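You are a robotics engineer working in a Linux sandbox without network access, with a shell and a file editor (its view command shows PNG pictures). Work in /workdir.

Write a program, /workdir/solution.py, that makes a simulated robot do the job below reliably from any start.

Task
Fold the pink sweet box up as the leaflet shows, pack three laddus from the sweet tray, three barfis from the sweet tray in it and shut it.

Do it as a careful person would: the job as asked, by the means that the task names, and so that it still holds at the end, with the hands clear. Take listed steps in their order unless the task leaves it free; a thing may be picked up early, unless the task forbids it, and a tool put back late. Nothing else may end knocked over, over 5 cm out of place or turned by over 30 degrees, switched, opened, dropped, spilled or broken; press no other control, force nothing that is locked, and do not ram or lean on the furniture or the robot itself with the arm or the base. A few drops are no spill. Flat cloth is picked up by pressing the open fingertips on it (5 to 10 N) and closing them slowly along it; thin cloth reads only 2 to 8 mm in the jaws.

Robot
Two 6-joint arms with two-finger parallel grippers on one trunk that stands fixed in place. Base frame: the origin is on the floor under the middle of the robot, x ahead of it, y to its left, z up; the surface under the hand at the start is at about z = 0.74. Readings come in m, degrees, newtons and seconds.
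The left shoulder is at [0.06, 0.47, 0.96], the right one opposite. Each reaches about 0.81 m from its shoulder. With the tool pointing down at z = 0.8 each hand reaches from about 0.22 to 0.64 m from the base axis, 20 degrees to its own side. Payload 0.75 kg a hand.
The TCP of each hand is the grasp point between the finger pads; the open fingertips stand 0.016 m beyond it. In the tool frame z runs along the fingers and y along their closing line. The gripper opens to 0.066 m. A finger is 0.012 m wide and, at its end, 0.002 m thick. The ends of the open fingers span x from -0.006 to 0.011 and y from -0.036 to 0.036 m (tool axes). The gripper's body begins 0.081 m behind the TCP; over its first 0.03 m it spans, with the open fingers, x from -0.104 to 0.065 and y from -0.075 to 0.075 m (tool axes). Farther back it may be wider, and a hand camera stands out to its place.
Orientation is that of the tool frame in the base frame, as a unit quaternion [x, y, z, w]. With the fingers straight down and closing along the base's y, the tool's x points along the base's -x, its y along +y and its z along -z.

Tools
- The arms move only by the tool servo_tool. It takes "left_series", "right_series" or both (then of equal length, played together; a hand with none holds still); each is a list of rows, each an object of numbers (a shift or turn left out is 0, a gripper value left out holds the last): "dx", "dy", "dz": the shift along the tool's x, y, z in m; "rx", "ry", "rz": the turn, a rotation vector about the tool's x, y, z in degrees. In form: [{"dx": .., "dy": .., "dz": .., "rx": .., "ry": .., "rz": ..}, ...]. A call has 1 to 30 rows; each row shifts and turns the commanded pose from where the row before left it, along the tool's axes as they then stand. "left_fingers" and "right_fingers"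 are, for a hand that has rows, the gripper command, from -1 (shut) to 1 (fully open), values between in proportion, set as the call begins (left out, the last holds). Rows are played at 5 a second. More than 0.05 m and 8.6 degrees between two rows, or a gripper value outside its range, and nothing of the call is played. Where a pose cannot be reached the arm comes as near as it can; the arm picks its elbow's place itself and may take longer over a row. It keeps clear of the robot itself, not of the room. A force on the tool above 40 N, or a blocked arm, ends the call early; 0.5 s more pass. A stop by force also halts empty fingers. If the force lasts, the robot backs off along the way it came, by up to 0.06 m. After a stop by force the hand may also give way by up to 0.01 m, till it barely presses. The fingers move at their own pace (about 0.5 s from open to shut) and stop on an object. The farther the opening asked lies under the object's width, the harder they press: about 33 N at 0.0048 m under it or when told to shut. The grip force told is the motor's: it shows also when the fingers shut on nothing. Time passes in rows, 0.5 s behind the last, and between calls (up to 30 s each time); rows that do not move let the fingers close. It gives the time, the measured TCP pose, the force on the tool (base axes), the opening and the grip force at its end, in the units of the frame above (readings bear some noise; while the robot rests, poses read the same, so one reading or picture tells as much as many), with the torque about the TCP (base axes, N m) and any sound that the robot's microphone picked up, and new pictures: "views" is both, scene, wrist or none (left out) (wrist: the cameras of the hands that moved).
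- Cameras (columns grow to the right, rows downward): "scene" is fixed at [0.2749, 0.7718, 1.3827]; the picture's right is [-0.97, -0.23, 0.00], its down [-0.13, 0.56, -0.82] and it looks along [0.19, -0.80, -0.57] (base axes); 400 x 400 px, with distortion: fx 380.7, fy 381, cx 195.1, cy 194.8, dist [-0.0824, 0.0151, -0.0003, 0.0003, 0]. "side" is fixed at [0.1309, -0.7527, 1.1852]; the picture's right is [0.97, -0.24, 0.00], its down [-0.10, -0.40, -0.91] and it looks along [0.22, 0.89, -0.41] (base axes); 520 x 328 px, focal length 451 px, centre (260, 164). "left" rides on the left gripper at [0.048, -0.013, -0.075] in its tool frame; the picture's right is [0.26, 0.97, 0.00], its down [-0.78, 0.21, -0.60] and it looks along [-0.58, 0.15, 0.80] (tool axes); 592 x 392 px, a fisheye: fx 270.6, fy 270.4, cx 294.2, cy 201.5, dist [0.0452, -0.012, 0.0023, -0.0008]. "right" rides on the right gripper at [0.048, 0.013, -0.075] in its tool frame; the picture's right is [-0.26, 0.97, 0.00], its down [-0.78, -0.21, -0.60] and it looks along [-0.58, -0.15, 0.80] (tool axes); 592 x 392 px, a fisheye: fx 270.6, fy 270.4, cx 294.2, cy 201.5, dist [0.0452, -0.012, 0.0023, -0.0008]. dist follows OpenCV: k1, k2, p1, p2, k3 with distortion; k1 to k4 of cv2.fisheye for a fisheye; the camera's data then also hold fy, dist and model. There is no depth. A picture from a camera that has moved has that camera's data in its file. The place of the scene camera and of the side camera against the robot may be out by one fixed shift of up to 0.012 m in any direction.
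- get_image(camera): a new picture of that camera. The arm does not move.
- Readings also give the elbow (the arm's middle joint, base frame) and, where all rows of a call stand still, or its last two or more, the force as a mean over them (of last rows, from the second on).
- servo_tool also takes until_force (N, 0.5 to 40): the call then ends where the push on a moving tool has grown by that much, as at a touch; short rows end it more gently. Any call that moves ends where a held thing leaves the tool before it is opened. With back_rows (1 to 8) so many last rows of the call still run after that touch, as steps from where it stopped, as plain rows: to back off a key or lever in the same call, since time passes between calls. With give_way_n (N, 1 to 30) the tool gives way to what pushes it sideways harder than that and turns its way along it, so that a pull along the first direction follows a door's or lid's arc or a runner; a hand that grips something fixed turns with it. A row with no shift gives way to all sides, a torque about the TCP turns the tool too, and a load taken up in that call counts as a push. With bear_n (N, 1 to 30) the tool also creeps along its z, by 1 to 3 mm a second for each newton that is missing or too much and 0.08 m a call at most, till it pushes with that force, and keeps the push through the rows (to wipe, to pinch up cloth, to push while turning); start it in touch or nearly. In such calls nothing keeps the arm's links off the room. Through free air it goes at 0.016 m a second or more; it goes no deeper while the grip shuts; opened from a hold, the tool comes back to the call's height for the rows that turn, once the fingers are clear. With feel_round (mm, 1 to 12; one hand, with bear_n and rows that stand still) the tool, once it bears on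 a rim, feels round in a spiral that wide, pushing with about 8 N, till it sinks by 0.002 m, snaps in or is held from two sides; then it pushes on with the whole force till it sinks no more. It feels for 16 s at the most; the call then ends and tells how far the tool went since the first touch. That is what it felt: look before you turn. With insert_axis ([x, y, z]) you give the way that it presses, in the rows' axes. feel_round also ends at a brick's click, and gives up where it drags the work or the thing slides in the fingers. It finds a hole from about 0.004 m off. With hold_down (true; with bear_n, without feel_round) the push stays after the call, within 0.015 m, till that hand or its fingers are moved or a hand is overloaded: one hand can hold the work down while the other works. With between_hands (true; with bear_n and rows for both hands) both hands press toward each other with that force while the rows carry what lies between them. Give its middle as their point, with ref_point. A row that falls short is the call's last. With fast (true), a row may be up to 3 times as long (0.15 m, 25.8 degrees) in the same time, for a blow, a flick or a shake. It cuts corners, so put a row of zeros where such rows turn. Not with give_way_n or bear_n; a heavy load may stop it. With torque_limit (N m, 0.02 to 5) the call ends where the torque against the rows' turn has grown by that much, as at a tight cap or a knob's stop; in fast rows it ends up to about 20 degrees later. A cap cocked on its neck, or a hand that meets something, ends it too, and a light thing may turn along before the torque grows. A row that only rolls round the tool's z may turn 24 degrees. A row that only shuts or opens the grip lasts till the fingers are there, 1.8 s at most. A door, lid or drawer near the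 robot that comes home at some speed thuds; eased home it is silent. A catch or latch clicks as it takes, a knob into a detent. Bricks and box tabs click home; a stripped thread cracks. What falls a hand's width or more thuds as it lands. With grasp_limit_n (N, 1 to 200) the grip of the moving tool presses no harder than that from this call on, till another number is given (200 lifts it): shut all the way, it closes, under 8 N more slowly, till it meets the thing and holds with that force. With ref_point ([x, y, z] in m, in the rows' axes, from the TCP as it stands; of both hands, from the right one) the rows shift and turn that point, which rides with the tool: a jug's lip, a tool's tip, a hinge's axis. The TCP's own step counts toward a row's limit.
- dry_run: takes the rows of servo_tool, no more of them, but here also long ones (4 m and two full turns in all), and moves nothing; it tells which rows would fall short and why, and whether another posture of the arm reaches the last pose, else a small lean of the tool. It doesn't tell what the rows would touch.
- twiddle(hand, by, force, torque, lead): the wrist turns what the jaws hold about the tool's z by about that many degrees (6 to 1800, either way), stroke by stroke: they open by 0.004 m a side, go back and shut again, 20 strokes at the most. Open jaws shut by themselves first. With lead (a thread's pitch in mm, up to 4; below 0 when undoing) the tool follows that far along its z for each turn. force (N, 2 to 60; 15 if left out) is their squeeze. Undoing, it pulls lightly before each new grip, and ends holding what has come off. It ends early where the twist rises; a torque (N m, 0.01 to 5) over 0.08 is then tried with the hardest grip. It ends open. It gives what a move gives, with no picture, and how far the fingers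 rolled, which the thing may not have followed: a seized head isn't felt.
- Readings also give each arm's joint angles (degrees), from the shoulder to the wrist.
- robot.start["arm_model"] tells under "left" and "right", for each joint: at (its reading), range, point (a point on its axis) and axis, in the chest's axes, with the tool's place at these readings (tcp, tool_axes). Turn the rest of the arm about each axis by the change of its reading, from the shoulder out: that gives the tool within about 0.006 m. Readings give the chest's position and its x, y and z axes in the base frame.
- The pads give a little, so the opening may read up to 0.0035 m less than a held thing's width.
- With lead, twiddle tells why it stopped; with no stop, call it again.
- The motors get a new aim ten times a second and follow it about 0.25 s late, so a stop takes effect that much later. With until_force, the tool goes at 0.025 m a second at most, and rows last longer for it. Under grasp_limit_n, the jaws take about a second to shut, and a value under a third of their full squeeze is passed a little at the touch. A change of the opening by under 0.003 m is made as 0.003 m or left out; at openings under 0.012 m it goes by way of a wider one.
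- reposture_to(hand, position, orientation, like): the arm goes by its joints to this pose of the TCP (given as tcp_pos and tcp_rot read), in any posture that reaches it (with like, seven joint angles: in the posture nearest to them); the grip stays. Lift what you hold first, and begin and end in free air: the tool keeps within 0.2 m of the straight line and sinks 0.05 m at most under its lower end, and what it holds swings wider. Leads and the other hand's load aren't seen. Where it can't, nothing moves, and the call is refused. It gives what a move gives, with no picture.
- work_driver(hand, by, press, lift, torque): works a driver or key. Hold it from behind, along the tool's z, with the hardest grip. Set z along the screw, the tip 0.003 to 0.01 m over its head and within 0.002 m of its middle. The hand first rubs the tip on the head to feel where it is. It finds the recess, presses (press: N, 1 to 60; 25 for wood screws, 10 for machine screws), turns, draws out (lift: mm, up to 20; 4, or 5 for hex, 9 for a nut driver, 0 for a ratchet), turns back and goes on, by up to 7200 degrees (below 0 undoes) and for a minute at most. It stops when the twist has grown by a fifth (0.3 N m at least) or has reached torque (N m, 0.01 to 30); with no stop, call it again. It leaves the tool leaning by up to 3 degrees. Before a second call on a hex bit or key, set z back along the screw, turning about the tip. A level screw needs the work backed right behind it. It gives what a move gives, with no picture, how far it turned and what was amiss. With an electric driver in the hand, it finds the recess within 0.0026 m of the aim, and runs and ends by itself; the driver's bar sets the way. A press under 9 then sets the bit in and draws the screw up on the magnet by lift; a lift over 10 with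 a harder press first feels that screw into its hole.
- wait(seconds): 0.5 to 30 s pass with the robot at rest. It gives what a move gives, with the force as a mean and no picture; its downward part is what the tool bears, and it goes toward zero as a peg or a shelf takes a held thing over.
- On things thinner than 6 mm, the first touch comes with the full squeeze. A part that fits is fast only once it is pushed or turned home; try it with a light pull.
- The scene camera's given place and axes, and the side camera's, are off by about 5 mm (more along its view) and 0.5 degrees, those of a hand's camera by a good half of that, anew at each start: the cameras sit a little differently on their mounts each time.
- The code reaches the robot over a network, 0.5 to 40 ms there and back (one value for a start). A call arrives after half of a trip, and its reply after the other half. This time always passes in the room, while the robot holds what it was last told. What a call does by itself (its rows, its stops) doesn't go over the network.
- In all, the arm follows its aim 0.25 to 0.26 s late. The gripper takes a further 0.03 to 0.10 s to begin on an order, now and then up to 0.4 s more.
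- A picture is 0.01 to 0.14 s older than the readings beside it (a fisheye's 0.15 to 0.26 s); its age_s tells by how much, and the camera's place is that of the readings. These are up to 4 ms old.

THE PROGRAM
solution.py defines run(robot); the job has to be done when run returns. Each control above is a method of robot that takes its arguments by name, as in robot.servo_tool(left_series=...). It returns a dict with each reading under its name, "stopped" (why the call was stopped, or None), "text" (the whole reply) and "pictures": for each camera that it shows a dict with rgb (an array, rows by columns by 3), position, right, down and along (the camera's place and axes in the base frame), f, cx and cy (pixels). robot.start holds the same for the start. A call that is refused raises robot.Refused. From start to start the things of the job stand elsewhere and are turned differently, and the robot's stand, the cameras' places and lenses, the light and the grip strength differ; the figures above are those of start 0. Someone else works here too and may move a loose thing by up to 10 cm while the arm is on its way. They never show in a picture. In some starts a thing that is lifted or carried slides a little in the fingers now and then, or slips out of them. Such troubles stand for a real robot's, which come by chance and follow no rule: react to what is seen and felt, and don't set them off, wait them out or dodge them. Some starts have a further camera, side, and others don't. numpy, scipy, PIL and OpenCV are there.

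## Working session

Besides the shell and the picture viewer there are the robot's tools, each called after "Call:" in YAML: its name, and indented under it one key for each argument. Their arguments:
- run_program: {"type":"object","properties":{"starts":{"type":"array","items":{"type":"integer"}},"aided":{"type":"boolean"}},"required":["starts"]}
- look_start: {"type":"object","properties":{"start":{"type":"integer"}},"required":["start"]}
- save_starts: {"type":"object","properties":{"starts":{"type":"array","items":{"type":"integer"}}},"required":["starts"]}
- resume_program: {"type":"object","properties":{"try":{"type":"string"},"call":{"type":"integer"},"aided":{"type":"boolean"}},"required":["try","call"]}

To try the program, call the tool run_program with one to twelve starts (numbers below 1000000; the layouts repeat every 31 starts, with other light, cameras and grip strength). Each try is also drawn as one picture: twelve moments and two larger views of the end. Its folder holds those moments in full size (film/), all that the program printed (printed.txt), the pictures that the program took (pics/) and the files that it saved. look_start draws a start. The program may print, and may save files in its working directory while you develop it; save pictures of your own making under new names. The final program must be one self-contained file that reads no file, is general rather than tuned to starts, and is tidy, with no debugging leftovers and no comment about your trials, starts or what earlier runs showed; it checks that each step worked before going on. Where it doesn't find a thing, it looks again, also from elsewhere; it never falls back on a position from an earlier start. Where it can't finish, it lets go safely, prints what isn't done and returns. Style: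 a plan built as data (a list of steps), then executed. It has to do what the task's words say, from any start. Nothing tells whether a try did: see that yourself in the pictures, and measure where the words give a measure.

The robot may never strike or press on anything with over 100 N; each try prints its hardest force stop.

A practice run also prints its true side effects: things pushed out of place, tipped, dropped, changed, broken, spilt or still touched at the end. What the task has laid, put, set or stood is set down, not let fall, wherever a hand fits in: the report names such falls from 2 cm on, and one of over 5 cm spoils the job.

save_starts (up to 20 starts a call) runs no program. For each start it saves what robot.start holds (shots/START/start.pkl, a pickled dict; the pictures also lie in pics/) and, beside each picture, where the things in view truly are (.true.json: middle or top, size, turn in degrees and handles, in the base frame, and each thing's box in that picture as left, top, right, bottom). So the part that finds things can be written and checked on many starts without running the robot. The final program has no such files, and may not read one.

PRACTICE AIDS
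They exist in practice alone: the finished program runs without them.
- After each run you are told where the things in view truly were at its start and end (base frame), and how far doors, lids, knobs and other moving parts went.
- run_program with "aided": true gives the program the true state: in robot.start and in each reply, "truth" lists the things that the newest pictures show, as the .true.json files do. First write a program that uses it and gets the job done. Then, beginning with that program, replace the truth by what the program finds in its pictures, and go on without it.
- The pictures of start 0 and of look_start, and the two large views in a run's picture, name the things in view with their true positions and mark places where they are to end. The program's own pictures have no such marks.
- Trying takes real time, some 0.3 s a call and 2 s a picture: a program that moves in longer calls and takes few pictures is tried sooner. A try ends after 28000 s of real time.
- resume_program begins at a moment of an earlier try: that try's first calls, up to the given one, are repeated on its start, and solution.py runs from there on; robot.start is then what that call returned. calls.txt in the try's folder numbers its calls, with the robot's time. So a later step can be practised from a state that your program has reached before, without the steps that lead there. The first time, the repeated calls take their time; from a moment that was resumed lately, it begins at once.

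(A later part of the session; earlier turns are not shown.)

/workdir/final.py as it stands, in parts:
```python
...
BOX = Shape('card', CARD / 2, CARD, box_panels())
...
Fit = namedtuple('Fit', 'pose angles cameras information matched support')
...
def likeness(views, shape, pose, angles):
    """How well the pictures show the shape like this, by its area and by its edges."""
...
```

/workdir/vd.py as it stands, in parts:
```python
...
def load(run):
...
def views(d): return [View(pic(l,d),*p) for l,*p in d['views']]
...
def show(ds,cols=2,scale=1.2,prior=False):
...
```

View /workdir/runs/092_start78/film.png

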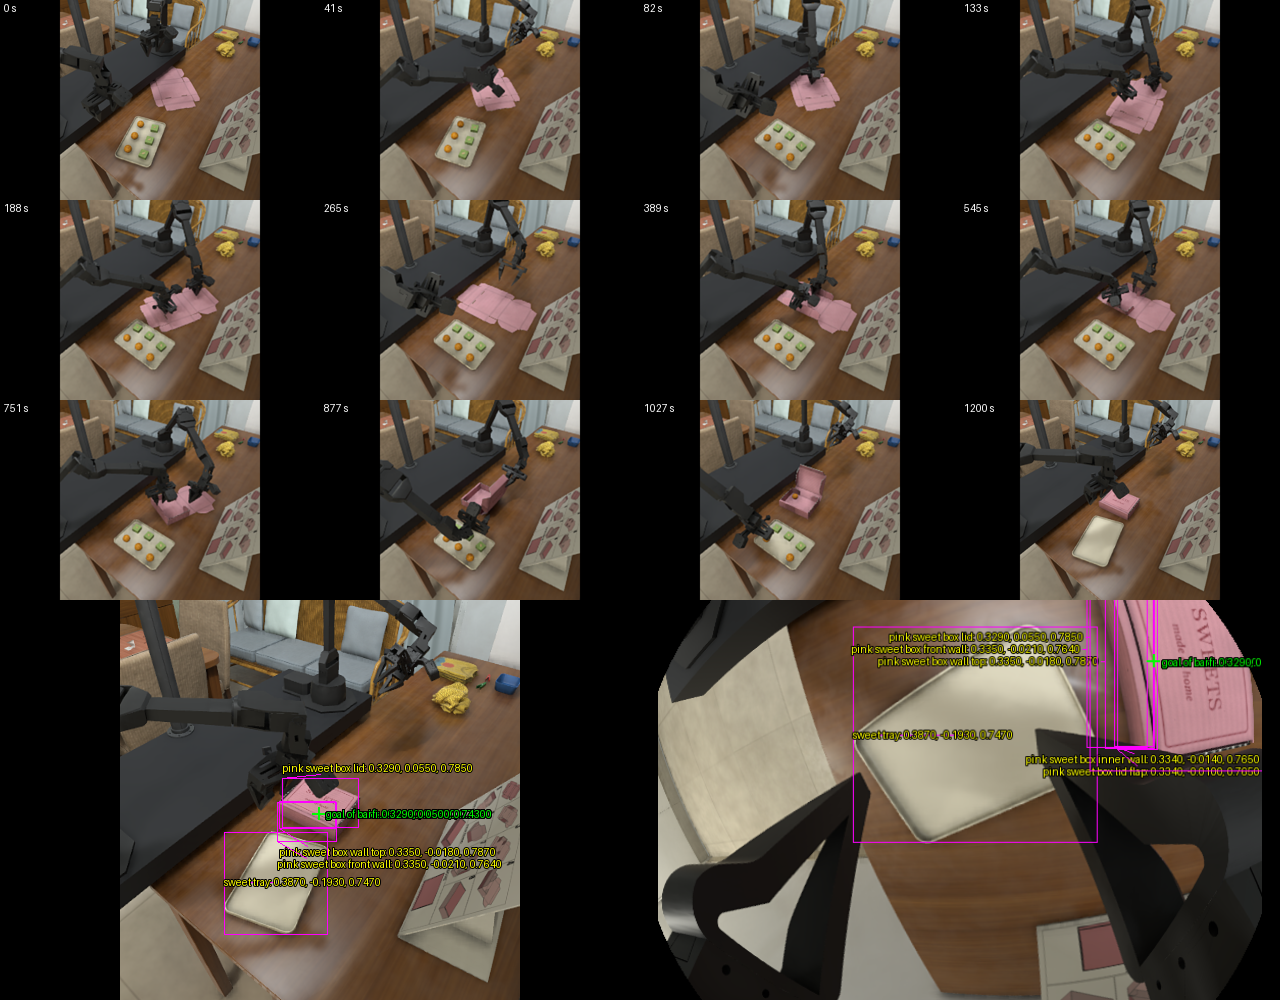

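```bash
cd /workdir && f(){ awk -v a="^=== $2 " -v b="^=== $3 " '$0~a{p=1} $0~b{p=0} p' runs/092_start$1/log.txt | grep -av 'JOINTS\|TEXT' | cut -c1-$4; }; echo "--- 78"; f 78 14 15 170 | sed 's/fold_flaps>//' | head -120
```

```text
--- 78
=== 14 fold the lid's flaps @328
329 787s bring>shift_box>take_wall>hover L12 e-0.8,-2.2,-0.4 F-4,3,0 o38.0/0 R12 e0.5,-0.6,1.5 F2,2,-1 o66.0/0  
    sight_box (396,53,-24.0) moved 0.3,-0.7,0.2 err 4.0,-7.8,0.0 m180 s0.86
330 790s bring>shift_box>take_wall L8 e-0.4,1.6,0.2 F1,0,1 o38.0/0  
331 791s bring>shift_box>take_wall>grip L4 e-0.3,1.7,-1.0 F-5,4,3 o8.4/31 [393,62,741,-23] in90 
332 797s bring>shift_box L27 e4.3,1.7,-0.9 F3,-2,-0 o8.4/32 [312,87,742,-89] 
333 798s bring>shift_box>let_go L2 e-0.5,3.2,-1.3 F2,1,-3 o30.4/0 [312,87,741,-89] 
334 799s bring>shift_box>let_go L3 e0.2,2.7,-0.4 F0,1,-2 o30.4/0  
335 803s bring>inspect>watch L16 e0.4,2.8,1.7 F2,2,-0 o66.0/0 R16 e0.4,-1.2,-2.0 F2,-2,-0 o66.0/0  
   fit_box (314,81,-89.6) err 1.5,-6.2,-0.6 m579 s0.84 0.1s
336 808s raise_lid>clasp>hover L22 e-0.4,-0.1,-0.4 F-0,-3,0 o50.0/0 R22 e-1.2,0.0,1.3 F-1,2,-1 o66.0/0  bk41 
    sight_box (315,81,-89.0) moved 1.4,0.2,0.5 err 2.9,-6.0,-0.0 m192 s0.82
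337 810s raise_lid>clasp L5 e-1.2,-0.2,0.2 F-1,0,0 o50.0/0  
338 811s raise_lid>clasp>grip L4 e-1.0,-0.2,-0.9 F-1,0,2 o1.8/32 [312,86,742,-89] 
339 817s raise_lid L27 e-0.5,-0.0,-1.0 F1,1,5 o1.8/32 [312,86,741,-89] lid61 beL89 bk81 
340 826s raise_lid>wait  
341 829s raise_lid L15 e-0.1,0.2,-1.2 F-1,-2,1 o1.8/32 [311,85,742,-88] lid34 beL88 bk50 
342 833s bend_flap>clasp>swing R14 e-0.3,-0.6,-1.5 F2,-3,-0 o35.0/0  
343 834s bend_flap>clasp R5 e0.8,-1.0,-0.0 F2,-2,1 o35.0/0  
344 836s bend_flap>clasp>grip R4 e0.2,0.3,-0.2 F2,-2,1 o1.8/32  
345 840s bend_flap>turn R20 e-1.3,-1.0,-0.1 F3,-2,1 o1.8/32 [312,86,742,-88] tk93 lid36 bk48 
346 846s bend_flap>wait  
347 848s bend_flap>turn R6 e-0.1,-0.2,-0.7 F0,1,-0 o1.8/32 [310,85,742,-88] tk55 
348 849s bend_flap>let_go R2 e0.0,0.4,-1.3 F-0,1,-1 o24.8/0 [310,86,742,-89] tk53 
349 850s bend_flap>let_go R3 e-1.0,-0.3,-2.3 F-2,2,-1 o24.8/0  
350 856s bend_flap>clasp>swing R25 e-0.9,1.3,-0.1 F2,-3,-1 o34.8/0  
351 857s bend_flap>clasp R5 e1.0,0.6,0.7 F3,-3,1 o34.8/0  
352 858s bend_flap>clasp>grip R4 e-0.4,1.4,1.7 F2,-4,0 o1.8/31 [311,86,742,-88] 
353 863s bend_flap>turn R20 e1.6,1.8,1.6 F5,-2,1 o1.8/32 [309,89,742,-90] wR93 tk46 bk46 
354 868s bend_flap>wait  
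355 870s bend_flap>turn R6 e-1.0,1.7,1.1 F-3,3,0 o1.8/32 [308,89,742,-89] wR55 lid38 
356 871s bend_flap>let_go R2 e-1.4,1.1,1.4 F-3,3,-1 o24.8/0 [308,88,742,-89] 
357 872s bend_flap>let_go R3 e-1.4,0.6,0.8 F-3,2,-1 o24.8/0  
358 877s flatten_wing>swing R20 e-0.9,-0.6,-0.2 F1,-2,1 o49.8/0  
359 878s flatten_wing R4 e0.2,-2.1,0.5 F2,-2,1 o49.8/0  
360 880s flatten_wing R6 e2.9,3.8,-0.6 F7,-1,0 o49.6/0 [310,92,742,-90] wR98 lid36 
361 881s flatten_wing R3 e4.9,7.9,-0.6 F5,3,-2 o29.6/0 [314,93,741,-89] wR111 
362 882s flatten_wing R2 e1.4,1.0,0.2 F5,-3,2 o23.6/0 [315,93,742,-88] wR132 
363 884s flatten_wing R5 e1.8,2.7,-0.9 F3,-1,3 o5.4/4 [312,92,742,-88] wR172 
364 885s flatten_wing L2 e0.1,0.4,-0.3 F-1,-1,1 o1.8/32 R2 e0.1,0.3,-0.2 F3,-2,1 o5.4/4 [312,91,742,-88] lid38 bk44 
365 886s let_go L2 e-0.0,0.3,-1.2 F-1,-1,0 o39.8/0 [312,91,742,-89] 
366 887s let_go L3 e0.8,-0.1,-1.5 F0,2,-2 o39.8/0 [312,92,742,-89] 
367 893s bend_flap>clasp>swing L27 e-1.2,0.8,-2.6 F-1,-1,-0 o34.8/0 [313,92,741,-89] 
368 895s bend_flap>clasp L5 e-1.4,-0.3,0.6 F-1,1,2 o34.8/0  
369 896s bend_flap>clasp>grip L4 e-1.0,-0.1,-0.2 F-1,-0,2 o1.8/32 [312,91,742,-88] 
370 901s bend_flap>turn L20 e2.2,-1.5,-0.0 F-2,-2,3 o1.8/32 [314,88,742,-87] wL93 lid39 
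371 906s bend_flap>wait [314,88,741,-87] 
372 908s bend_flap>turn L6 e1.3,0.6,0.3 F2,2,-1 o1.8/32 [314,89,742,-88] wL55 
373 909s bend_flap>let_go L2 e1.3,0.5,0.9 F3,2,-1 o24.8/0 [314,90,741,-88] wL53 
374 910s bend_flap>let_go L3 e2.6,0.5,-0.2 F1,2,-1 o24.8/0  
375 915s flatten_wing>swing L20 e1.6,0.6,-0.0 F-1,-2,2 o49.8/0  
376 916s flatten_wing L4 e-0.5,1.0,-0.1 F-1,-1,1 o49.8/0  
377 918s flatten_wing L6 e1.3,-0.3,1.6 F-5,-2,1 o49.8/0 [315,80,742,-85,t1] wL93 lid37 
378 919s flatten_wing L3 e-1.1,0.3,0.4 F-4,1,-1 o28.8/0 [317,79,742,-86] wL106 
379 920s flatten_wing L2 e-4.2,2.6,0.2 F-5,-2,2 o23.2/1 [321,80,741,-87] wL115 
380 922s flatten_wing L5 e-3.8,1.8,-0.5 F-3,-3,3 o2.8/32 [319,75,742,-85] wL172 lid40 bk42 
381 922s flatten_wing L2 e-0.6,-0.5,-0.3 F0,3,2 o2.8/32 R2 e-0.6,0.7,0.2 F2,-2,1 o6.0/6  
382 924s let_go R2 e-0.5,1.8,0.7 F1,-2,1 o59.6/0 [321,74,741,-84] wR116 
383 925s let_go R4 e0.2,1.5,-1.5 F-2,2,-2 o59.6/0  wR104 
384 930s wait [321,74,741,-83] 
385 931s let_go L2 e-1.6,-1.9,-1.4 F-1,1,1 o60.0/0  wL103 lid32 
386 932s let_go L4 e1.7,-0.8,0.2 F0,2,-2 o60.0/0  
387 936s inspect>watch L16 e0.3,-0.7,0.8 F1,1,-1 o66.0/0 R16 e1.2,2.9,0.9 F-1,3,1 o65.6/0  
   fit_box (323,67,-84.0) err 2.1,-6.6,-1.0 m619 s0.84 wL 100/102.9 wR 98/103.5 tk -7/45.4 bk 39/? lid 34/? 3.2s
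!! TROUBLE it does not look right afterwards 
388 943s bring>shift_box>take_wall>hover L15 e-1.0,0.3,-2.3 F-2,-1,1 o38.0/0 R15 e1.3,1.5,1.0 F-1,3,0 o65.6/0  
    sight_box (324,68,-83.9) moved 0.4,0.7,0.2 err 2.5,-5.9,-0.9 m143 s0.63
389 945s bring>shift_box>take_wall L8 e-1.9,0.3,-0.0 F-0,1,1 o38.0/0  
390 947s bring>shift_box>take_wall>grip L4 e-1.7,-0.2,-0.2 F-3,-1,6 o8.4/32 [321,74,741,-84] in91 
391 948s bring>shift_box L3 e0.9,0.7,0.1 F3,2,-1 o8.4/31 [308,82,742,-90] 
392 949s bring>shift_box>let_go L2 e-0.3,0.2,-0.1 F4,2,-1 o30.4/0 [308,83,742,-90] top88 
393 950s bring>shift_box>let_go L3 e0.9,0.0,0.4 F0,1,-2 o30.4/0  
394 954s bring>inspect>watch L16 e2.3,-0.6,1.1 F1,2,-1 o66.0/0 R16 e-0.4,0.2,-1.0 F3,-2,-1 o65.6/0  
   fit_box (309,76,-90.7) err 1.2,-6.6,-0.7 m639 s0.86 0.1s
395 958s raise_lid>clasp>hover L16 e0.6,-0.1,0.2 F-0,-2,1 o50.0/0 R16 e-1.2,-0.2,3.5 F-1,2,-0 o65.6/0  
    sight_box (311,77,-90.7) moved 2.0,0.7,0.0 err 3.2,-5.9,-0.7 m164 s0.64
396 960s raise_lid>clasp L5 e-1.6,2.1,-0.4 F-1,-1,0 o50.0/0 [312,74,741,-95] 
397 961s raise_lid>clasp>grip L4 e-0.4,3.2,-0.2 F-2,-3,1 o0.0/23 [310,70,741,-96] bk44 
!! TROUBLE the left hand does not hold what it should raise_lid>clasp>grip>check_hold
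398 962s stand_back L2 e0.3,1.6,-0.5 F-0,-0,0 o0.0/23  
399 963s stand_back>let_go L2 e0.3,1.8,-0.6 F-0,0,0 o0.0/23  
400 964s stand_back>let_go L3 e-0.2,-0.4,-1.8 F1,3,-2 o0.0/23  
401 965s stand_back R2 e-0.3,-0.1,1.1 F0,1,-1 o65.6/0  
402 969s inspect>watch L16 e1.2,0.5,0.7 F1,2,-1 o65.6/0 R16 e-1.1,-0.6,-3.9 F1,-1,0 o65.6/0  
   fit_box (312,65,-97.0) err 1.7,-5.3,-1.0 m663 s0.92 wL 102/102.9 wR 103/103.5 tk 52/45.4 bk 41/? lid 33/31.6 3.2s
```

```bash
cd /workdir && f(){ awk -v a="^=== $2 " -v b="^=== $3 " '$0~a{p=1} $0~b{p=0} p' runs/092_start$1/log.txt | grep -av 'JOINTS\|TEXT' | cut -c1-$4; }; echo "--- 77"; f 77 2 3 170 | head -12; echo "--- 57"; f 57 17 18 170 | head -24; echo "--- 55"; f 55 4 5 150 | sed 's/fold_side>//' | head -50
```

```text
--- 77
=== 2 lay the blank ready @24
25 73s bring>slide_blank>hover L12 e-0.1,2.9,2.7 F-0,-1,0 o0.0/23 R12 e-0.1,-0.7,1.5 F-1,3,1 o65.5/0  
    sight_box (366,226,-85.4) moved -0.0,-0.2,-0.3 err 8.3,0.3,-0.4 m52 s0.65
26 75s bring>slide_blank>press_down L7 e0.6,-2.1,1.4 F-2,-3,8 o0.0/22 [358,226,742,-85] 
27 76s bring>slide_blank>press_down L3 e0.5,-1.8,1.4 F-1,-2,18 o0.0/23  
28 80s bring>slide_blank>hover R16 e-2.4,-0.3,-0.8 F1,-0,1 o0.0/25  
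    sight_box (367,226,-85.0) moved 0.6,0.0,0.4 err 8.9,0.3,0.0 m125 s0.90
29 82s bring>slide_blank>press_down R7 e0.1,0.6,0.0 F2,-1,0 o0.0/24  
30 83s bring>slide_blank>press_down R3 e0.6,0.8,-0.6 F-4,2,9 o0.0/24  
31 84s bring>slide_blank>press_down R2 e0.6,0.7,0.8 F-2,2,12 o0.0/25  
32 90s bring>slide_blank L23 e-7.4,4.5,1.2 F-7,-1,14 o0.0/23 R23 e0.3,-3.4,-2.0 F-7,3,4 o0.0/24 [335,125,742,-95] 
33 90s bring>slide_blank L2 e1.1,-1.0,1.4 F1,2,-2 o0.0/23 R2 e0.6,1.0,-0.6 F1,-0,-1 o0.0/25 [334,123,742,-95] 
--- 57
=== 17 pack laddu number 3 @354
355 886s pack>take_sweet>tray_views R16 e-0.8,-1.0,0.5 F0,-1,-2 o65.9/0  
    find laddu (427,-191,0.0)1.0,3.0
    find barfi (512,-341,0.0)5.8,-0.3,2 (506,-265,92.0)2.5,1.0,-1 (505,-188,2.0)2.6,3.6,-6
    fit_tray (467,-265,1.8) moved -1.7,2.3,-0.0 err 1.0,3.1,-0.2 m97 s0.82
    fit_tray (467,-265,1.8) moved 0.3,0.3,-0.0 err 0.9,3.2,-0.2 m97 s0.82
    grasp laddu [-38.  75.] (105, 0.0095, 0.056) 0.1s
356 889s pack>take_sweet>swing R15 e1.6,0.4,0.5 F-0,0,1 o57.0/0  
    fit laddu (432,-272,0.0) 4.3,2.6 0.81
!! TROUBLE the laddu is not where it was pack>take_sweet
357 890s stand_back L2 e0.0,0.1,0.1 F-1,-1,-1 o65.9/0  
358 891s stand_back R2 e1.6,0.2,0.1 F-2,-0,0 o57.0/0  
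359 892s stand_back>let_go R2 e1.1,0.3,0.1 F-3,-2,0 o65.9/0  
360 893s stand_back>let_go R3 e-1.0,-1.9,0.8 F-0,-1,-2 o65.9/0  
361 897s inspect>watch L14 e-1.4,0.9,1.7 F2,-1,0 o65.9/0 R14 e-0.7,-0.7,0.1 F3,2,-1 o65.9/0  
   fit_box (325,47,5.0) err 2.5,-0.1,1.0 m511 s0.90 0.1s
362 900s count_packed>hover L15 e-1.5,0.2,-3.0 F-1,0,-0 o65.9/0 R15 e-0.4,-2.2,0.8 F-2,-2,-0 o65.9/0  
    sight_box (325,48,4.6) moved 0.5,0.7,-0.5 err 3.0,0.6,0.6 m124 s0.91
    find laddu (429,-273,0.0)1.0,2.3 (370,77,0.0)3.3,0.5 (277,70,0.0)5.6,-0.7
    find barfi (511,-347,-2.0)5.1,-6.5,0
!! TROUBLE it does not look right afterwards 
363 902s stand_back L2 e0.1,0.3,-2.4 F-0,0,2 o65.9/0  
364 905s pack>take_sweet>tray_views R16 e0.9,-1.5,0.8 F1,1,-1 o65.9/0  
    find laddu (430,-273,0.0)2.5,1.7
--- 55
=== 4 fold up the right side @78
79 214s pin>hover L8 e-0.1,-1.2,0.2 F-1,-1,1 o0.0/20 R8 e0.5,0.9,0.6 F-1,3,0 o66.1/0  
    sight_box (351,106,-89.3) moved 1.8,-2.1,0.2 err 7.4,3.8,0.7 m42 s0.86
80 216s pin L7 e0.7,2.1,1.8 F-3,-3,7 o0.0/19 [345,101,741,-89] sL78 
81 218s pin L3 e0.7,2.3,1.2 F-0,-1,26 o0.0/19  
82 220s hover R12 e-0.5,1.6,1.6 F3,-2,0 o40.0/0  
    sight_box (352,105,-89.1) moved 0.7,-0.8,0.2 err 7.1,4.1,-0.1 m82 s0.93
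83 222s lift_edge R3 e0.6,1.5,1.7 F-1,1,1 o40.0/0  
84 223s lift_edge R5 e2.2,0.7,1.7 F2,-0,12 o40.0/0  
85 226s lift_edge R9 e-1.2,-0.7,0.8 F14,-2,4 o42.3/6  
86 229s lift_edge R15 e-22.1,-17.8,22.6 F-1,1,1 o40.0/0  sR13 
87 231s lift_edge R5 e1.9,-0.1,-2.7 F-4,2,-1 o40.0/0  
88 232s lift_edge R1 e0.5,0.3,0.9 F-0,0,1 o40.0/0  
89 233s lift_edge R5 e2.1,-0.2,1.7 F4,-2,14 o40.5/1  
90 236s lift_edge R9 e-4.6,-1.9,0.8 F13,-1,4 o42.1/5  
91 239s lift_edge R15 e-11.8,-26.7,23.2 F-2,1,-0 o40.0/0  sR24 
92 241s lift_edge R5 e3.5,-1.4,-5.1 F-3,2,-2 o40.0/0  sR18 
93 242s lift_edge R1 e0.1,-0.4,0.5 F-0,1,1 o40.0/0  
94 243s lift_edge R5 e2.1,-2.8,2.0 F5,-4,13 o40.7/2  sR15 
95 245s lift_edge R9 e-7.0,-3.4,0.6 F14,-2,4 o41.9/5  sR18 
96 249s lift_edge R15 e-6.4,-30.0,16.9 F-4,1,-1 o40.0/0  sR26 
97 251s lift_edge R6 e0.6,0.3,-3.2 F-3,3,-2 o40.0/0  sR19 
!! TROUBLE the right side slips off the fingertip fold_side
98 252s stand_back L2 e-1.2,1.8,0.9 F0,-1,-2 o0.0/20 [346,101,742,-89] 
99 253s stand_back>let_go L2 e-1.0,2.0,1.2 F0,-2,-3 o0.0/19  
100 254s stand_back>let_go L3 e-0.7,0.8,0.3 F1,1,-2 o0.0/20  
101 255s stand_back R2 e-0.1,0.1,-0.3 F2,-2,2 o40.0/0  
102 256s stand_back>let_go R2 e-0.2,0.2,-0.3 F2,-2,0 o52.0/0  
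103 257s stand_back>let_go R3 e-0.1,0.7,-3.1 F-1,2,-2 o52.0/0  
104 259s inspect>watch L8 e0.9,-0.6,-0.5 F1,2,0 o66.1/0 R8 e-0.5,-1.4,-2.2 F-2,2,-0 o66.1/0  
   fit_box (351,107,-89.3) err 5.0,6.2,-0.3 m558 s0.86 sR 18/18.9 feR -4/0.0 beR 1/0.0 1.5s
!! TROUBLE it does not look right afterwards 
105 263s pin>hover L8 e-1.8,2.3,-2.1 F-1,-2,0 o0.0/20 R8 e-0.3,0.4,0.1 F-1,3,-1 o66.1/0  
    sight_box (349,107,-89.0) moved -1.6,-0.0,0.2 err 3.4,6.2,-0.0 m39 s0.83
106 265s pin L7 e0.2,2.3,1.9 F-1,1,2 o0.0/20 [346,101,741,-89] 
107 266s pin L3 e0.5,2.7,1.4 F-2,-1,19 o0.0/20  sL76 
108 269s hover R12 e1.3,0.4,-0.5 F2,-1,1 o40.0/0  
    sight_box (352,106,-89.1) moved 3.1,-1.2,-0.1 err 6.4,5.0,-0.1 m75 s0.90
109 272s fold_side R12 e-0.0,-1.7,-0.5 F3,-3,-0 o40.0/0  
110 273s fold_side R3 e1.0,2.2,1.3 F3,-2,1 o40.0/0  
111 276s fold_side R12 e0.7,1.8,0.0 F9,-3,-0 o40.9/2  sR82 
112 279s fold_side R11 e3.9,1.4,-2.3 F12,-6,5 o41.2/3  sR137 beR-4 feR-4 
113 291s wait [346,102,741,-89] sR139 beR-9 feR-9 
114 293s fold_side R6 e-0.9,-0.2,-3.3 F-4,3,-1 o40.0/0  sR82 beR-1 feR-1 
115 294s rise R3 e-0.3,-0.8,-2.6 F-1,-0,-1 o40.0/0  
116 295s rise>ease_off L2 e1.3,2.7,2.4 F0,-0,-0 o0.0/19 [346,101,742,-89] 
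117 296s rise L4 e-0.6,0.0,-0.8 F-0,0,-1 o0.0/20  
118 298s inspect>watch L7 e0.4,0.3,0.5 F2,2,0 o65.7/0 R7 e-0.5,-1.1,-1.8 F-3,2,-0 o66.1/0  
   fit_box (352,107,-89.0) err 5.8,6.2,0.0 m600 s0.80 sR 81/82.5 feR -2/-0.7 beR -1/-0.8 1.5s
```

```bash
cd /workdir && grep -a -B6 -A8 'not where it was' runs/092_start77/log.txt | cut -c1-170; grep -a "stopped': 'stopped in row [0-9]* ([a-z]* hand): the force" runs/092_start78/log.txt | cut -c1-260; sed -n '/^def fit_box/,/^def search_box/p' src/d_vision.py; cat vd.py | head -40
```

```text
32 90s bring>slide_blank L23 e-7.4,4.5,1.2 F-7,-1,14 o0.0/23 R23 e0.3,-3.4,-2.0 F-7,3,4 o0.0/24 [335,125,742,-95] 
33 90s bring>slide_blank L2 e1.1,-1.0,1.4 F1,2,-2 o0.0/23 R2 e0.6,1.0,-0.6 F1,-0,-1 o0.0/25 [334,123,742,-95] 
34 92s bring>slide_blank L4 e-1.6,-2.4,-2.5 F-0,1,-2 o0.0/23 R4 e0.8,-0.8,-3.3 F0,-1,-2 o0.0/24  
35 95s bring>inspect>watch L12 e-1.8,-2.6,1.9 F2,2,-1 o65.8/0 R12 e0.5,-0.2,-1.7 F-2,3,-0 o65.7/0  
   fit_box (341,122,-94.9) err 7.4,-1.1,0.1 m372 s0.67 0.1s
36 98s bring>slide_blank>hover L10 e-1.0,-1.8,-2.0 F-1,-3,1 o0.0/26 R10 e-0.2,-2.2,0.5 F-2,3,-1 o65.7/0  
!! TROUBLE the box is not where it was bring>slide_blank>hover>sight_box
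    sight_box (341,122,-94.9) moved 0.0,0.0,0.0 err 7.4,-1.1,0.1 m34 s0.44
37 98s stand_back L2 e0.7,0.2,0.1 F1,1,0 o0.0/26  
38 100s stand_back>let_go L2 e0.6,0.1,0.0 F0,2,0 o0.0/26  
39 101s stand_back>let_go L3 e1.8,0.6,-2.1 F-1,0,-1 o0.0/26  
40 102s stand_back R2 e0.4,-1.1,-0.2 F-1,2,1 o65.7/0  
41 104s inspect>watch L10 e2.0,1.5,0.2 F0,2,-1 o66.0/0 R10 e0.6,2.1,-3.6 F2,-1,-0 o65.7/0  
   fit_box (342,122,-94.9) err 7.7,-1.2,0.1 m391 s0.72 0.1s
!! TROUBLE it does not look right afterwards 
def fit_box(views, pose, angles, doubts):
    """The box near `pose`. Each doubt gives (least, most) for creases that move together."""
    angles, doubtful = dict(angles), [name for doubt in doubts for name in doubt]
    spreads = {**loose_creases(angles), **dict.fromkeys(doubtful, 12)}
    pose = fit_area(views, BOX, angles, [pose], 0.008)[0]
    for _ in range(2 if doubts else 1):
        if doubts:
            pose = fit_edges(views, BOX, pose, angles, spreads, (10, 6, 4)).pose
        for doubt in doubts:
            least, most = np.array(list(doubt.values()), float).T
            trials = [{**angles, **dict(zip(doubt, values))}
                      for values in np.linspace(least, most, int((most - least).max() / 5) + 1)]
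            angles = max([angles, *trials], key=lambda trial: likeness(views, BOX, pose, trial))
        fit = fit_edges(views, BOX, pose, angles, spreads, (10, 6, 4, 3))
        pose = fit.pose
        angles.update({name: fit.angles[name] for name in doubtful})
    return fit._replace(angles=angles)


def fit_camera(view, guess):
    """Where the camera truly is, as the flat blank near `guess` tells."""
    pose = fit_area([view], BOX, FLAT, [guess], 0.016)[0]
    return fit_edges([view], BOX, pose, FLAT, {}, (24, 16, 10, 6, 4, 3), (1e-5, 1e-3), (0.02, 4))


def is_good(fit, support=0.55):
    return fit.matched >= 20 and fit.support >= support


def fit_tray(view, guess):
    """The tray near `guess`, or round the sweets on it, or wherever it is; None if unseen."""
    sweets = np.r_[view.places('laddu', 0.02), view.places('barfi', 0.02)]
    middles = [sweets.mean(0)[:2]] if len(sweets) else []
    middles += list(product((0.35, 0.47), (-0.3, -0.18, -0.06)))
    everywhere, fits = [on_table(*middle, yaw) for middle in middles for yaw in (0, 60, 120)], []
    for guesses in ([] if guess is None else [[guess]]) + [everywhere[:3], everywhere]:
        poses = fit_area([view], TRAY, {}, guesses, 0.016)[:2] + [guess] * (len(guesses) == 1)
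        fits += [fit_edges([view], TRAY, pose, {}, {}, (14, 8, 5, 3)) for pose in poses]
        fit = max(fits, key=merit)
        if is_good(fit, 0.7):
            break
    # Where the floor or a glare lies behind the rim, that shows no edge.
    return fit.pose if fit.matched >= 28 and is_good(fit, 0.33) else None


def fit_sweet(view, kind, place):
    """The sweet of this kind near `place`, and the share of its outline that its colour fills."""
    def sweet(x):
        return Sweet(kind, shifted(on_table(*x), UP * TRAY_FLOOR))

    def score(x):
        return view.cover(kind, [view.outline(sweet(x))])

    turns, turn_step = ((0, 30, 60), 16) if kind == 'barfi' else ((0,), 0)
    results = [climb(score, (*place[:2], yaw), (0.006, 0.006, turn_step), 5) for yaw in turns]
    value, best = max(results, key=lambda result: result[0])
    return sweet(best), value / max(cv2.contourArea(view.outline(sweet(best))), 1)


def find_sweets(view, kind):
    places, found = view.places(kind, TRAY_FLOOR + KINDS[kind].height / 2), []
    while len(places) >= 12:
        crowd = cKDTree(places).query_ball_point(places, 0.016, return_length=True)
        if crowd.max() < 12:
            break
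        start = places[crowd.argmax()]
        sweet, share = fit_sweet(view, kind, start)
        if share > 0.35 and all(length(gap(sweet.pose, other.pose)[:2]) > 0.025 for other in found):
            found.append(sweet)
        places = places[length(places - start) > 0.026]
    return found
"""vision dumps: load(run) -> list of dicts; show(d) draws the fit"""
IDX={}
import json,pickle,glob,sys,os
import final as F
from final import *
np.set_printoptions(suppress=True,precision=1,linewidth=200)
def load(run):
    out=[]
    for d in sorted(glob.glob('/workdir/runs/%s*'%run)):
        if not os.path.exists(d+'/vision.pkl'): continue
        f=open(d+'/vision.pkl','rb')
        while True:
            try: x=pickle.load(f); x['run']=os.path.basename(d); out.append(x)
            except EOFError: break
    return out
def pic(l,d):
    if d['run'] not in IDX: IDX[d['run']]=[(f[:-4]+'png',np.r_[j['position'],j['along'],j.get('age_s',0)]) for f in sorted(glob.glob('/workdir/runs/%s/pics/*.json'%d['run'])) if 'true' not in f for j in [json.load(open(f))]]
    k=np.r_[l['position'],l['along'],l.get('age_s',0)]; f=min(IDX[d['run']],key=lambda e:np.abs(e[1]-k).sum())[0]; l['path']=f
    return dict(l,rgb=cv2.imread(f)[...,::-1].copy())
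def views(d): return [View(pic(l,d),*p) for l,*p in d['views']]
def draw(v,shape,pose,angles,cam=None,scale=1.6):
    cam=v.pose if cam is None else cam
    im=cv2.resize(v.lens['rgb'][...,::-1],None,fx=scale,fy=scale,interpolation=cv2.INTER_CUBIC); e=v.edges(shape,pose,angles,cam); o,c,s=v.match(shape.colour,e,3)
    for p,oo,cc,ss,ol in zip(e.pixel,o,c,s,e.outline):
        col=(128,128,128) if not ss else (0,255,0) if cc>.3 and abs(oo)<2.5 else (0,0,255) if ol else (255,128,0)
        cv2.circle(im,tuple(np.int32((p+.5)*scale-.5)),1,col,-1)
    return cv2.rotate(im,cv2.ROTATE_180)
def show(ds,cols=2,scale=1.2,prior=False):
    ims=[]
    for d in ds:
        fit=Fit(*d['fit'])
        for v,c in zip(views(d),fit.cameras):
            sh=TRAY if d.get('shape')=='tray' else BOX
            im=draw(v,sh,d['pose'],d['angles'],None,scale) if prior else draw(v,sh,fit.pose,fit.angles,c,scale)
            cv2.putText(im,'%s %d %s m%d s%.2f'%(d['run'],d['n'],d['tag'][:30],fit.matched,fit.support),(3,14),0,.5,(0,255,255),1); ims.append(im)
    while len(ims)%cols: ims.append(ims[0]*0)
    cv2.imwrite('/workdir/v/m.png',np.vstack([np.hstack(ims[i:i+cols]) for i in range(0,len(ims),cols)]))
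if __name__=='__main__':
    D=load(sys.argv[1]); show([[d for d in D if d['n']==int(n) and 'fit' in d][-1] for n in sys.argv[2:]])
```

```bash
cd /workdir && sed -n 1,215p src/d_vision.py
```

```text
# ---------------------------------------------------------------------------------------- seeing

WORK_AREA = grid((0.14, 0.62), (-0.46, 0.52), (0, 0), step=0.005)[::2]
Edges = namedtuple('Edges', 'panel point pixel normal outline')
Fit = namedtuple('Fit', 'pose angles cameras information matched support')


def sample(image, pixels):
    pixels = pixels.astype(np.float32)
    return cv2.remap(image, pixels[..., 0], pixels[..., 1], cv2.INTER_LINEAR)


def camera_pose(picture):
    left, _, right = np.linalg.svd(np.c_[picture['right'], picture['down'], picture['along']])
    return frame(left @ right, picture['position'])


class View:
    """A picture, the pose of its camera, and what each pixel seems to show."""

    def __init__(self, picture, pose, fingers=()):
        self.lens, self.pose, self.fingers = picture, pose, fingers
        free = np.ones(picture['rgb'].shape[:2], np.float32)
        for finger in fingers:
            cv2.fillConvexPoly(free, cv2.convexHull(np.int32(self.pixels(finger))), 0)
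        colours = cv2.GaussianBlur(picture['rgb'].astype(np.float32), (0, 0), 0.8)
        self.logs = np.log(colours + 12)
        red, green, blue = np.moveaxis(self.logs, -1, 0)
        pink, warm, light = red + blue - 2 * green, red - blue, colours.sum(-1)
        wood = (warm > 0.3) & (np.abs(pink) < 0.14) & (light > 90)
        wood_warm, wood_light = 0.58, 250
        if wood.sum() > 500:
            wood &= warm > np.percentile(warm[wood], 92) - 0.22
            wood_warm, wood_light = np.median(warm[wood]), np.median(light[wood])
        card = free * ramp(pink, 0.12, 0.2) * ramp(light, 55, 85)
        sweet = free * ramp(-pink, 0.22, 0.32) * ramp(light, 70, 110)
        laddu = sweet * ramp(warm - wood_warm, 0, 0.15)
        other = free * (1 - card) * (1 - sweet)
        table = other * ramp(warm - wood_warm, -0.28, -0.16) * ramp(light, 50, 80)
        pale = (other - table) * ramp(light / wood_light, 1.2, 1.5)
        background = table + cv2.morphologyEx(pale, cv2.MORPH_OPEN, np.ones((9, 9)))
        known = card + sweet + table + pale
        self.shows = {'card': card, 'tray': pale + sweet, 'laddu': laddu, 'barfi': sweet - laddu}
        self.around = {'card': background, 'tray': table + card,
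                       'laddu': known - laddu, 'barfi': known - sweet + laddu}
        self.near = {colour: cv2.dilate(self.shows[colour], np.ones((7, 7)))
                     for colour in ('card', 'tray')}
        self.votes = {colour: (self.shows[colour] - self.around[colour])[::2, ::2].copy()
                      for colour in self.shows}
        # The floor and the leaflet are pale too: only what stands out counts for the tray.
        self.votes['tray'] -= np.maximum(cv2.blur(self.votes['tray'], (61, 61)), 0)

    def pixels(self, points, camera=None):
        x, y, z = put(inverse(self.pose if camera is None else camera), points).T
        lens, k = self.lens, self.lens.get('dist')
        if lens.get('model') == 'fisheye':
            radius = np.hypot(x, y) + 1e-12
            angle = np.arctan2(radius, z)
            gain = angle / radius * np.polyval([*k[::-1], 1], np.minimum(angle, 1.5) ** 2)
            u, v = x * gain, y * gain
        else:
            u, v = x / np.maximum(z, 0.01), y / np.maximum(z, 0.01)
            if k is not None:
                gain = np.polyval([k[4], k[1], k[0], 1], np.minimum(u * u + v * v, 1))
                u, v = u * gain, v * gain
        return np.c_[lens['f'] * u + lens['cx'], lens.get('fy', lens['f']) * v + lens['cy']]

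    def cover(self, colour, outlines):
        """Pixels of this colour, less those of the background, inside these outlines."""
        votes = self.votes[colour]
        mask = np.zeros(votes.shape, np.uint8)
        for outline in outlines:
            cv2.fillPoly(mask, [np.int32(outline * 8)], 1, shift=4)
        return 4 * cv2.mean(votes, mask)[0] * cv2.countNonZero(mask)

    def cover_shape(self, colour, pose, rims):
        pixels = self.pixels(put(pose, np.concatenate(rims)))
        return self.cover(colour, np.split(pixels, np.cumsum([len(rim) for rim in rims])[:-1]))

    def outline(self, sweet):
        pixels = self.pixels(put(sweet.pose, KINDS[sweet.kind].hull))
        return cv2.convexHull(pixels.astype(np.float32))

    def places(self, colour, height):
        """The places of the work area, at this height over the table, that show this colour."""
        points = WORK_AREA + UP * (TABLE + height)
        return points[sample(self.shows[colour], self.pixels(points)[None])[0] > 0.5]

    def edges(self, shape, pose, angles, camera):
        """The points where a panel should stand out from what lies behind it."""
        frames = {name: pose @ part for name, part in shape.frames(angles).items()}
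        stack, eye = np.array(list(frames.values()))[shape.edge_panel], camera[:3, 3]
        axes, face = stack[:, :3, :3], stack[:, :3, 2]
        points = np.einsum('nij,nj->ni', axes, shape.edge_points) + stack[:, :3, 3]
        outward = np.einsum('nij,nj->ni', axes, shape.edge_normals)
        along = np.cross(face, outward)
        across = unit(np.cross(points - eye, along))
        across *= np.sign((across * outward).sum(1))[:, None]
        skin = np.sign((across * face).sum(1))[:, None] * shape.thickness / 2
        points = points + face * skin

        def nearest(offset, margin=0.0):
            depths = shape.depths(frames, eye, points + across * offset, margin)
            depths[shape.edge_panel, np.arange(len(points))] = np.inf
            return depths.min(0)

        behind = np.minimum(nearest(0.002), nearest(0.005))
        pixel = self.pixels(points, camera)
        normal = unit(self.pixels(points + along * MM, camera) - pixel)[:, ::-1] * [1, -1]
        away = self.pixels(points + across * MM, camera) - pixel
        normal *= np.sign((normal * away).sum(1))[:, None]
        framed = ((pixel > 3) & (pixel < np.array(self.logs.shape[1::-1]) - 4)).all(1)
        keep = framed & (behind > 0.006) & (nearest(0, 0.0015) > -0.004)
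        return Edges(shape.edge_panel[keep], (shape.edge_points + UP * skin)[keep], pixel[keep],
                     normal[keep], np.isinf(behind[keep]))

    def match(self, colour, edges, reach):
        """For each edge point: how far off the picture's edge is, how clear, and if in sight."""
        if not len(edges.pixel):
            return np.zeros((3, 0))
        offsets = np.arange(-reach, reach + 1.0)

        def profile(image, shift):
            steps = edges.normal[:, None] * (offsets + shift)[:, None]
            return sample(image, edges.pixel[:, None] + steps)

        before, change, after = (
            length(profile(self.logs, shift + 1) - profile(self.logs, shift - 1))
            for shift in (-1, 0, 1))
        near, around = self.near[colour], self.around[colour]
        beyond = np.where(edges.outline[:, None], profile(around, 3), profile(near, 6))
        clear = (profile(near, -5) * (1 - profile(around, -3)) * beyond * ramp(change, 0.04, 0.3)
                 * (change >= before) * (change > after))
        best = np.arange(len(clear)), (clear * np.exp(-0.7 * (offsets / reach) ** 2)).argmax(1)
        peak = (after - before) / (2 * (2 * change - before - after) + 1e-6)
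        sight = np.minimum(profile(near + around, -6), profile(near + around, 6))[:, reach]
        return offsets[best[1]] + np.clip(peak[best], -1, 1), clear[best], sight > 0.5


def climb(score, start, steps, rounds):
    """Pattern search for the greatest score; returns it and its place."""
    best, steps = np.array(start, float), np.diag(steps)
    value = score(best)
    for _ in range(rounds):
        while True:
            trials = best + np.r_[steps, -steps]
            values = [score(trial) for trial in trials]
            if max(values) <= value:
                break
            best, value = trials[np.argmax(values)], max(values)
        steps = steps / 2
    return value, best


def fit_area(views, shape, angles, guesses, stride):
    """The poses, each near a guess, in which the shape best covers its colour; the best first."""
    rims = shape.rims(angles)
    middle = np.concatenate(rims).mean(0) * [1, 1, 0]

    def pose(place):
        return on_table(*place) @ frame(origin=-middle)

    def score(place):
        return sum(view.cover_shape(shape.colour, pose(place), rims) for view in views)

    steps = (stride, stride, 400 * stride)
    results = [climb(score, (*put(guess, middle)[:2], yaw_of(guess)), steps, 4)
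               for guess in guesses]
    poses = []
    for _, place in sorted(results, key=lambda result: -result[0]):
        if not any(is_near(pose(place), other, 0.02, 12) for other in poses):
            poses.append(pose(place))
    return poses


def search_box(views, angles):
    """The likeliest poses of the box in the whole work area."""
    places = np.concatenate([view.places('card', 0.01) for view in views])
    if len(places) < 40:
        return []
    middle = BOX.points(np.eye(4), angles).mean(0) * [1, 1, 0]
    guesses = [on_table(*np.median(places, axis=0)[:2], yaw) @ frame(origin=-middle)
               for yaw in range(0, 360, 30)]
    return fit_area(views, BOX, angles, guesses, 0.02)[:3]


def likeness(views, shape, pose, angles):
    """How well the pictures show the shape like this, by its area and by its edges."""
    total = 0
    for view in views:
        _, clear, sight = view.match(shape.colour, view.edges(shape, pose, angles, view.pose), 3)
        total += (view.cover_shape(shape.colour, pose, shape.rims(angles))
                  + 30 * (clear - 0.45)[sight].sum())
    return total


def fit_edges(views, shape, pose, angles, spreads, reaches, pose_spread=(0.01, 4),
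              camera_spread=(0.001, 0.25)):
    """Lays the shape's edges on those in the pictures; the spreads tell how far parts may give."""
    scale = np.r_[np.repeat(pose_spread, (2, 1)), list(spreads.values()),
                  np.tile(np.repeat(camera_spread, 3), len(views))]

    def state(x):
        place, turns, errors = np.split(x * scale, [3, 3 + len(spreads)])
        return (shifted(pose @ frame(rotation(UP * place[2])), (*place[:2], 0)),
                {**angles, **{name: angles[name] + turn for name, turn in zip(spreads, turns)}},
                [frame(rotation(error[3:]) @ view.pose[:3, :3], view.pose[:3, 3] + error[:3])
                 for view, error in zip(views, errors.reshape(-1, 6))])

    def across(x, all_edges):
        moved, turned, cameras = state(x)
        frames, out = moved @ np.array(list(shape.frames(turned).values())), []
        for view, camera, edges in zip(views, cameras, all_edges):
            stack = frames[edges.panel]
            points = np.einsum('nij,nj->ni', stack[:, :3, :3], edges.point) + stack[:, :3, 3]
```

```bash
cd /workdir && grep -a "force" runs/092_start78/log.txt | cut -c1-330 | head; cat > tk.py <<'E'
from vd import *
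D=[d for d in load('092_start78') if d['kind']=='box' and d['n']==387][0]
V=views(D); fit=Fit(*D['fit']); print(D['doubts'],{k:round(v) for k,v in D['angles'].items()},{k:round(v) for k,v in fit.angles.items()},D['tang'])
A=dict(fit.angles)
for t in range(-10,100,8):
    A['tuck']=t; print(t,[round(likeness([v],BOX,fit.pose,A)) for v in V])
show([D],scale=1.3)
E
python3 tk.py
```

```text
483 1157s shut_lid>wait  {'stopped': 'stopped (left hand): the force on the tool passed its limit at 40 N (the readings are from after the stop); th'}
({'left wing': (0, 110)}, {'right wing': (0, 110)}, {'tuck': (0, 110)}, {'back': (25, 70)}, {'lid': (20, 70)}) {'base': 0, 'front': 90, 'top': 88, 'inner': 92, 'back': 42, 'lid': 42, 'tuck': 55, 'left side': 89, 'left front ear': 90, 'left back ear': 85, 'left wing': 100, 'right side': 89, 'right front ear': 90, 'right back ear': 89, 'right wing': 100} {'base': 0, 'front': 90, 'top': 88, 'inner': 92, 'back': 39, 'lid': 34, 'tuck': -7, 'left side': 89, 'left front ear': 90, 'left back ear': 85, 'left wing': 100, 'right side': 89, 'right front ear': 90, 'right back ear': 89, 'right wing': 98} {'left front ear': 89.6, 'left side': 91.1, 'front': 89.4, 'top': 89.5, 'left back ear': 87.2, 'inner': 89.5, 'back': 41.5, 'lid': 32.5, 'right side': 89.7, 'right back ear': 91.3, 'right front ear': 89.6, 'right wing': 103.5, 'tuck': 45.4, 'left wing': 102.9}
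-10 [26962, 31922]
-2 [26995, 31899]
6 [26859, 31862]
14 [26720, 31830]
22 [26590, 31806]
30 [26490, 31762]
38 [26376, 31723]
46 [26309, 31783]
54 [26239, 31778]
62 [26022, 31444]
70 [25806, 31094]
78 [25675, 30950]
86 [25660, 30808]
94 [25641, 30779]
```

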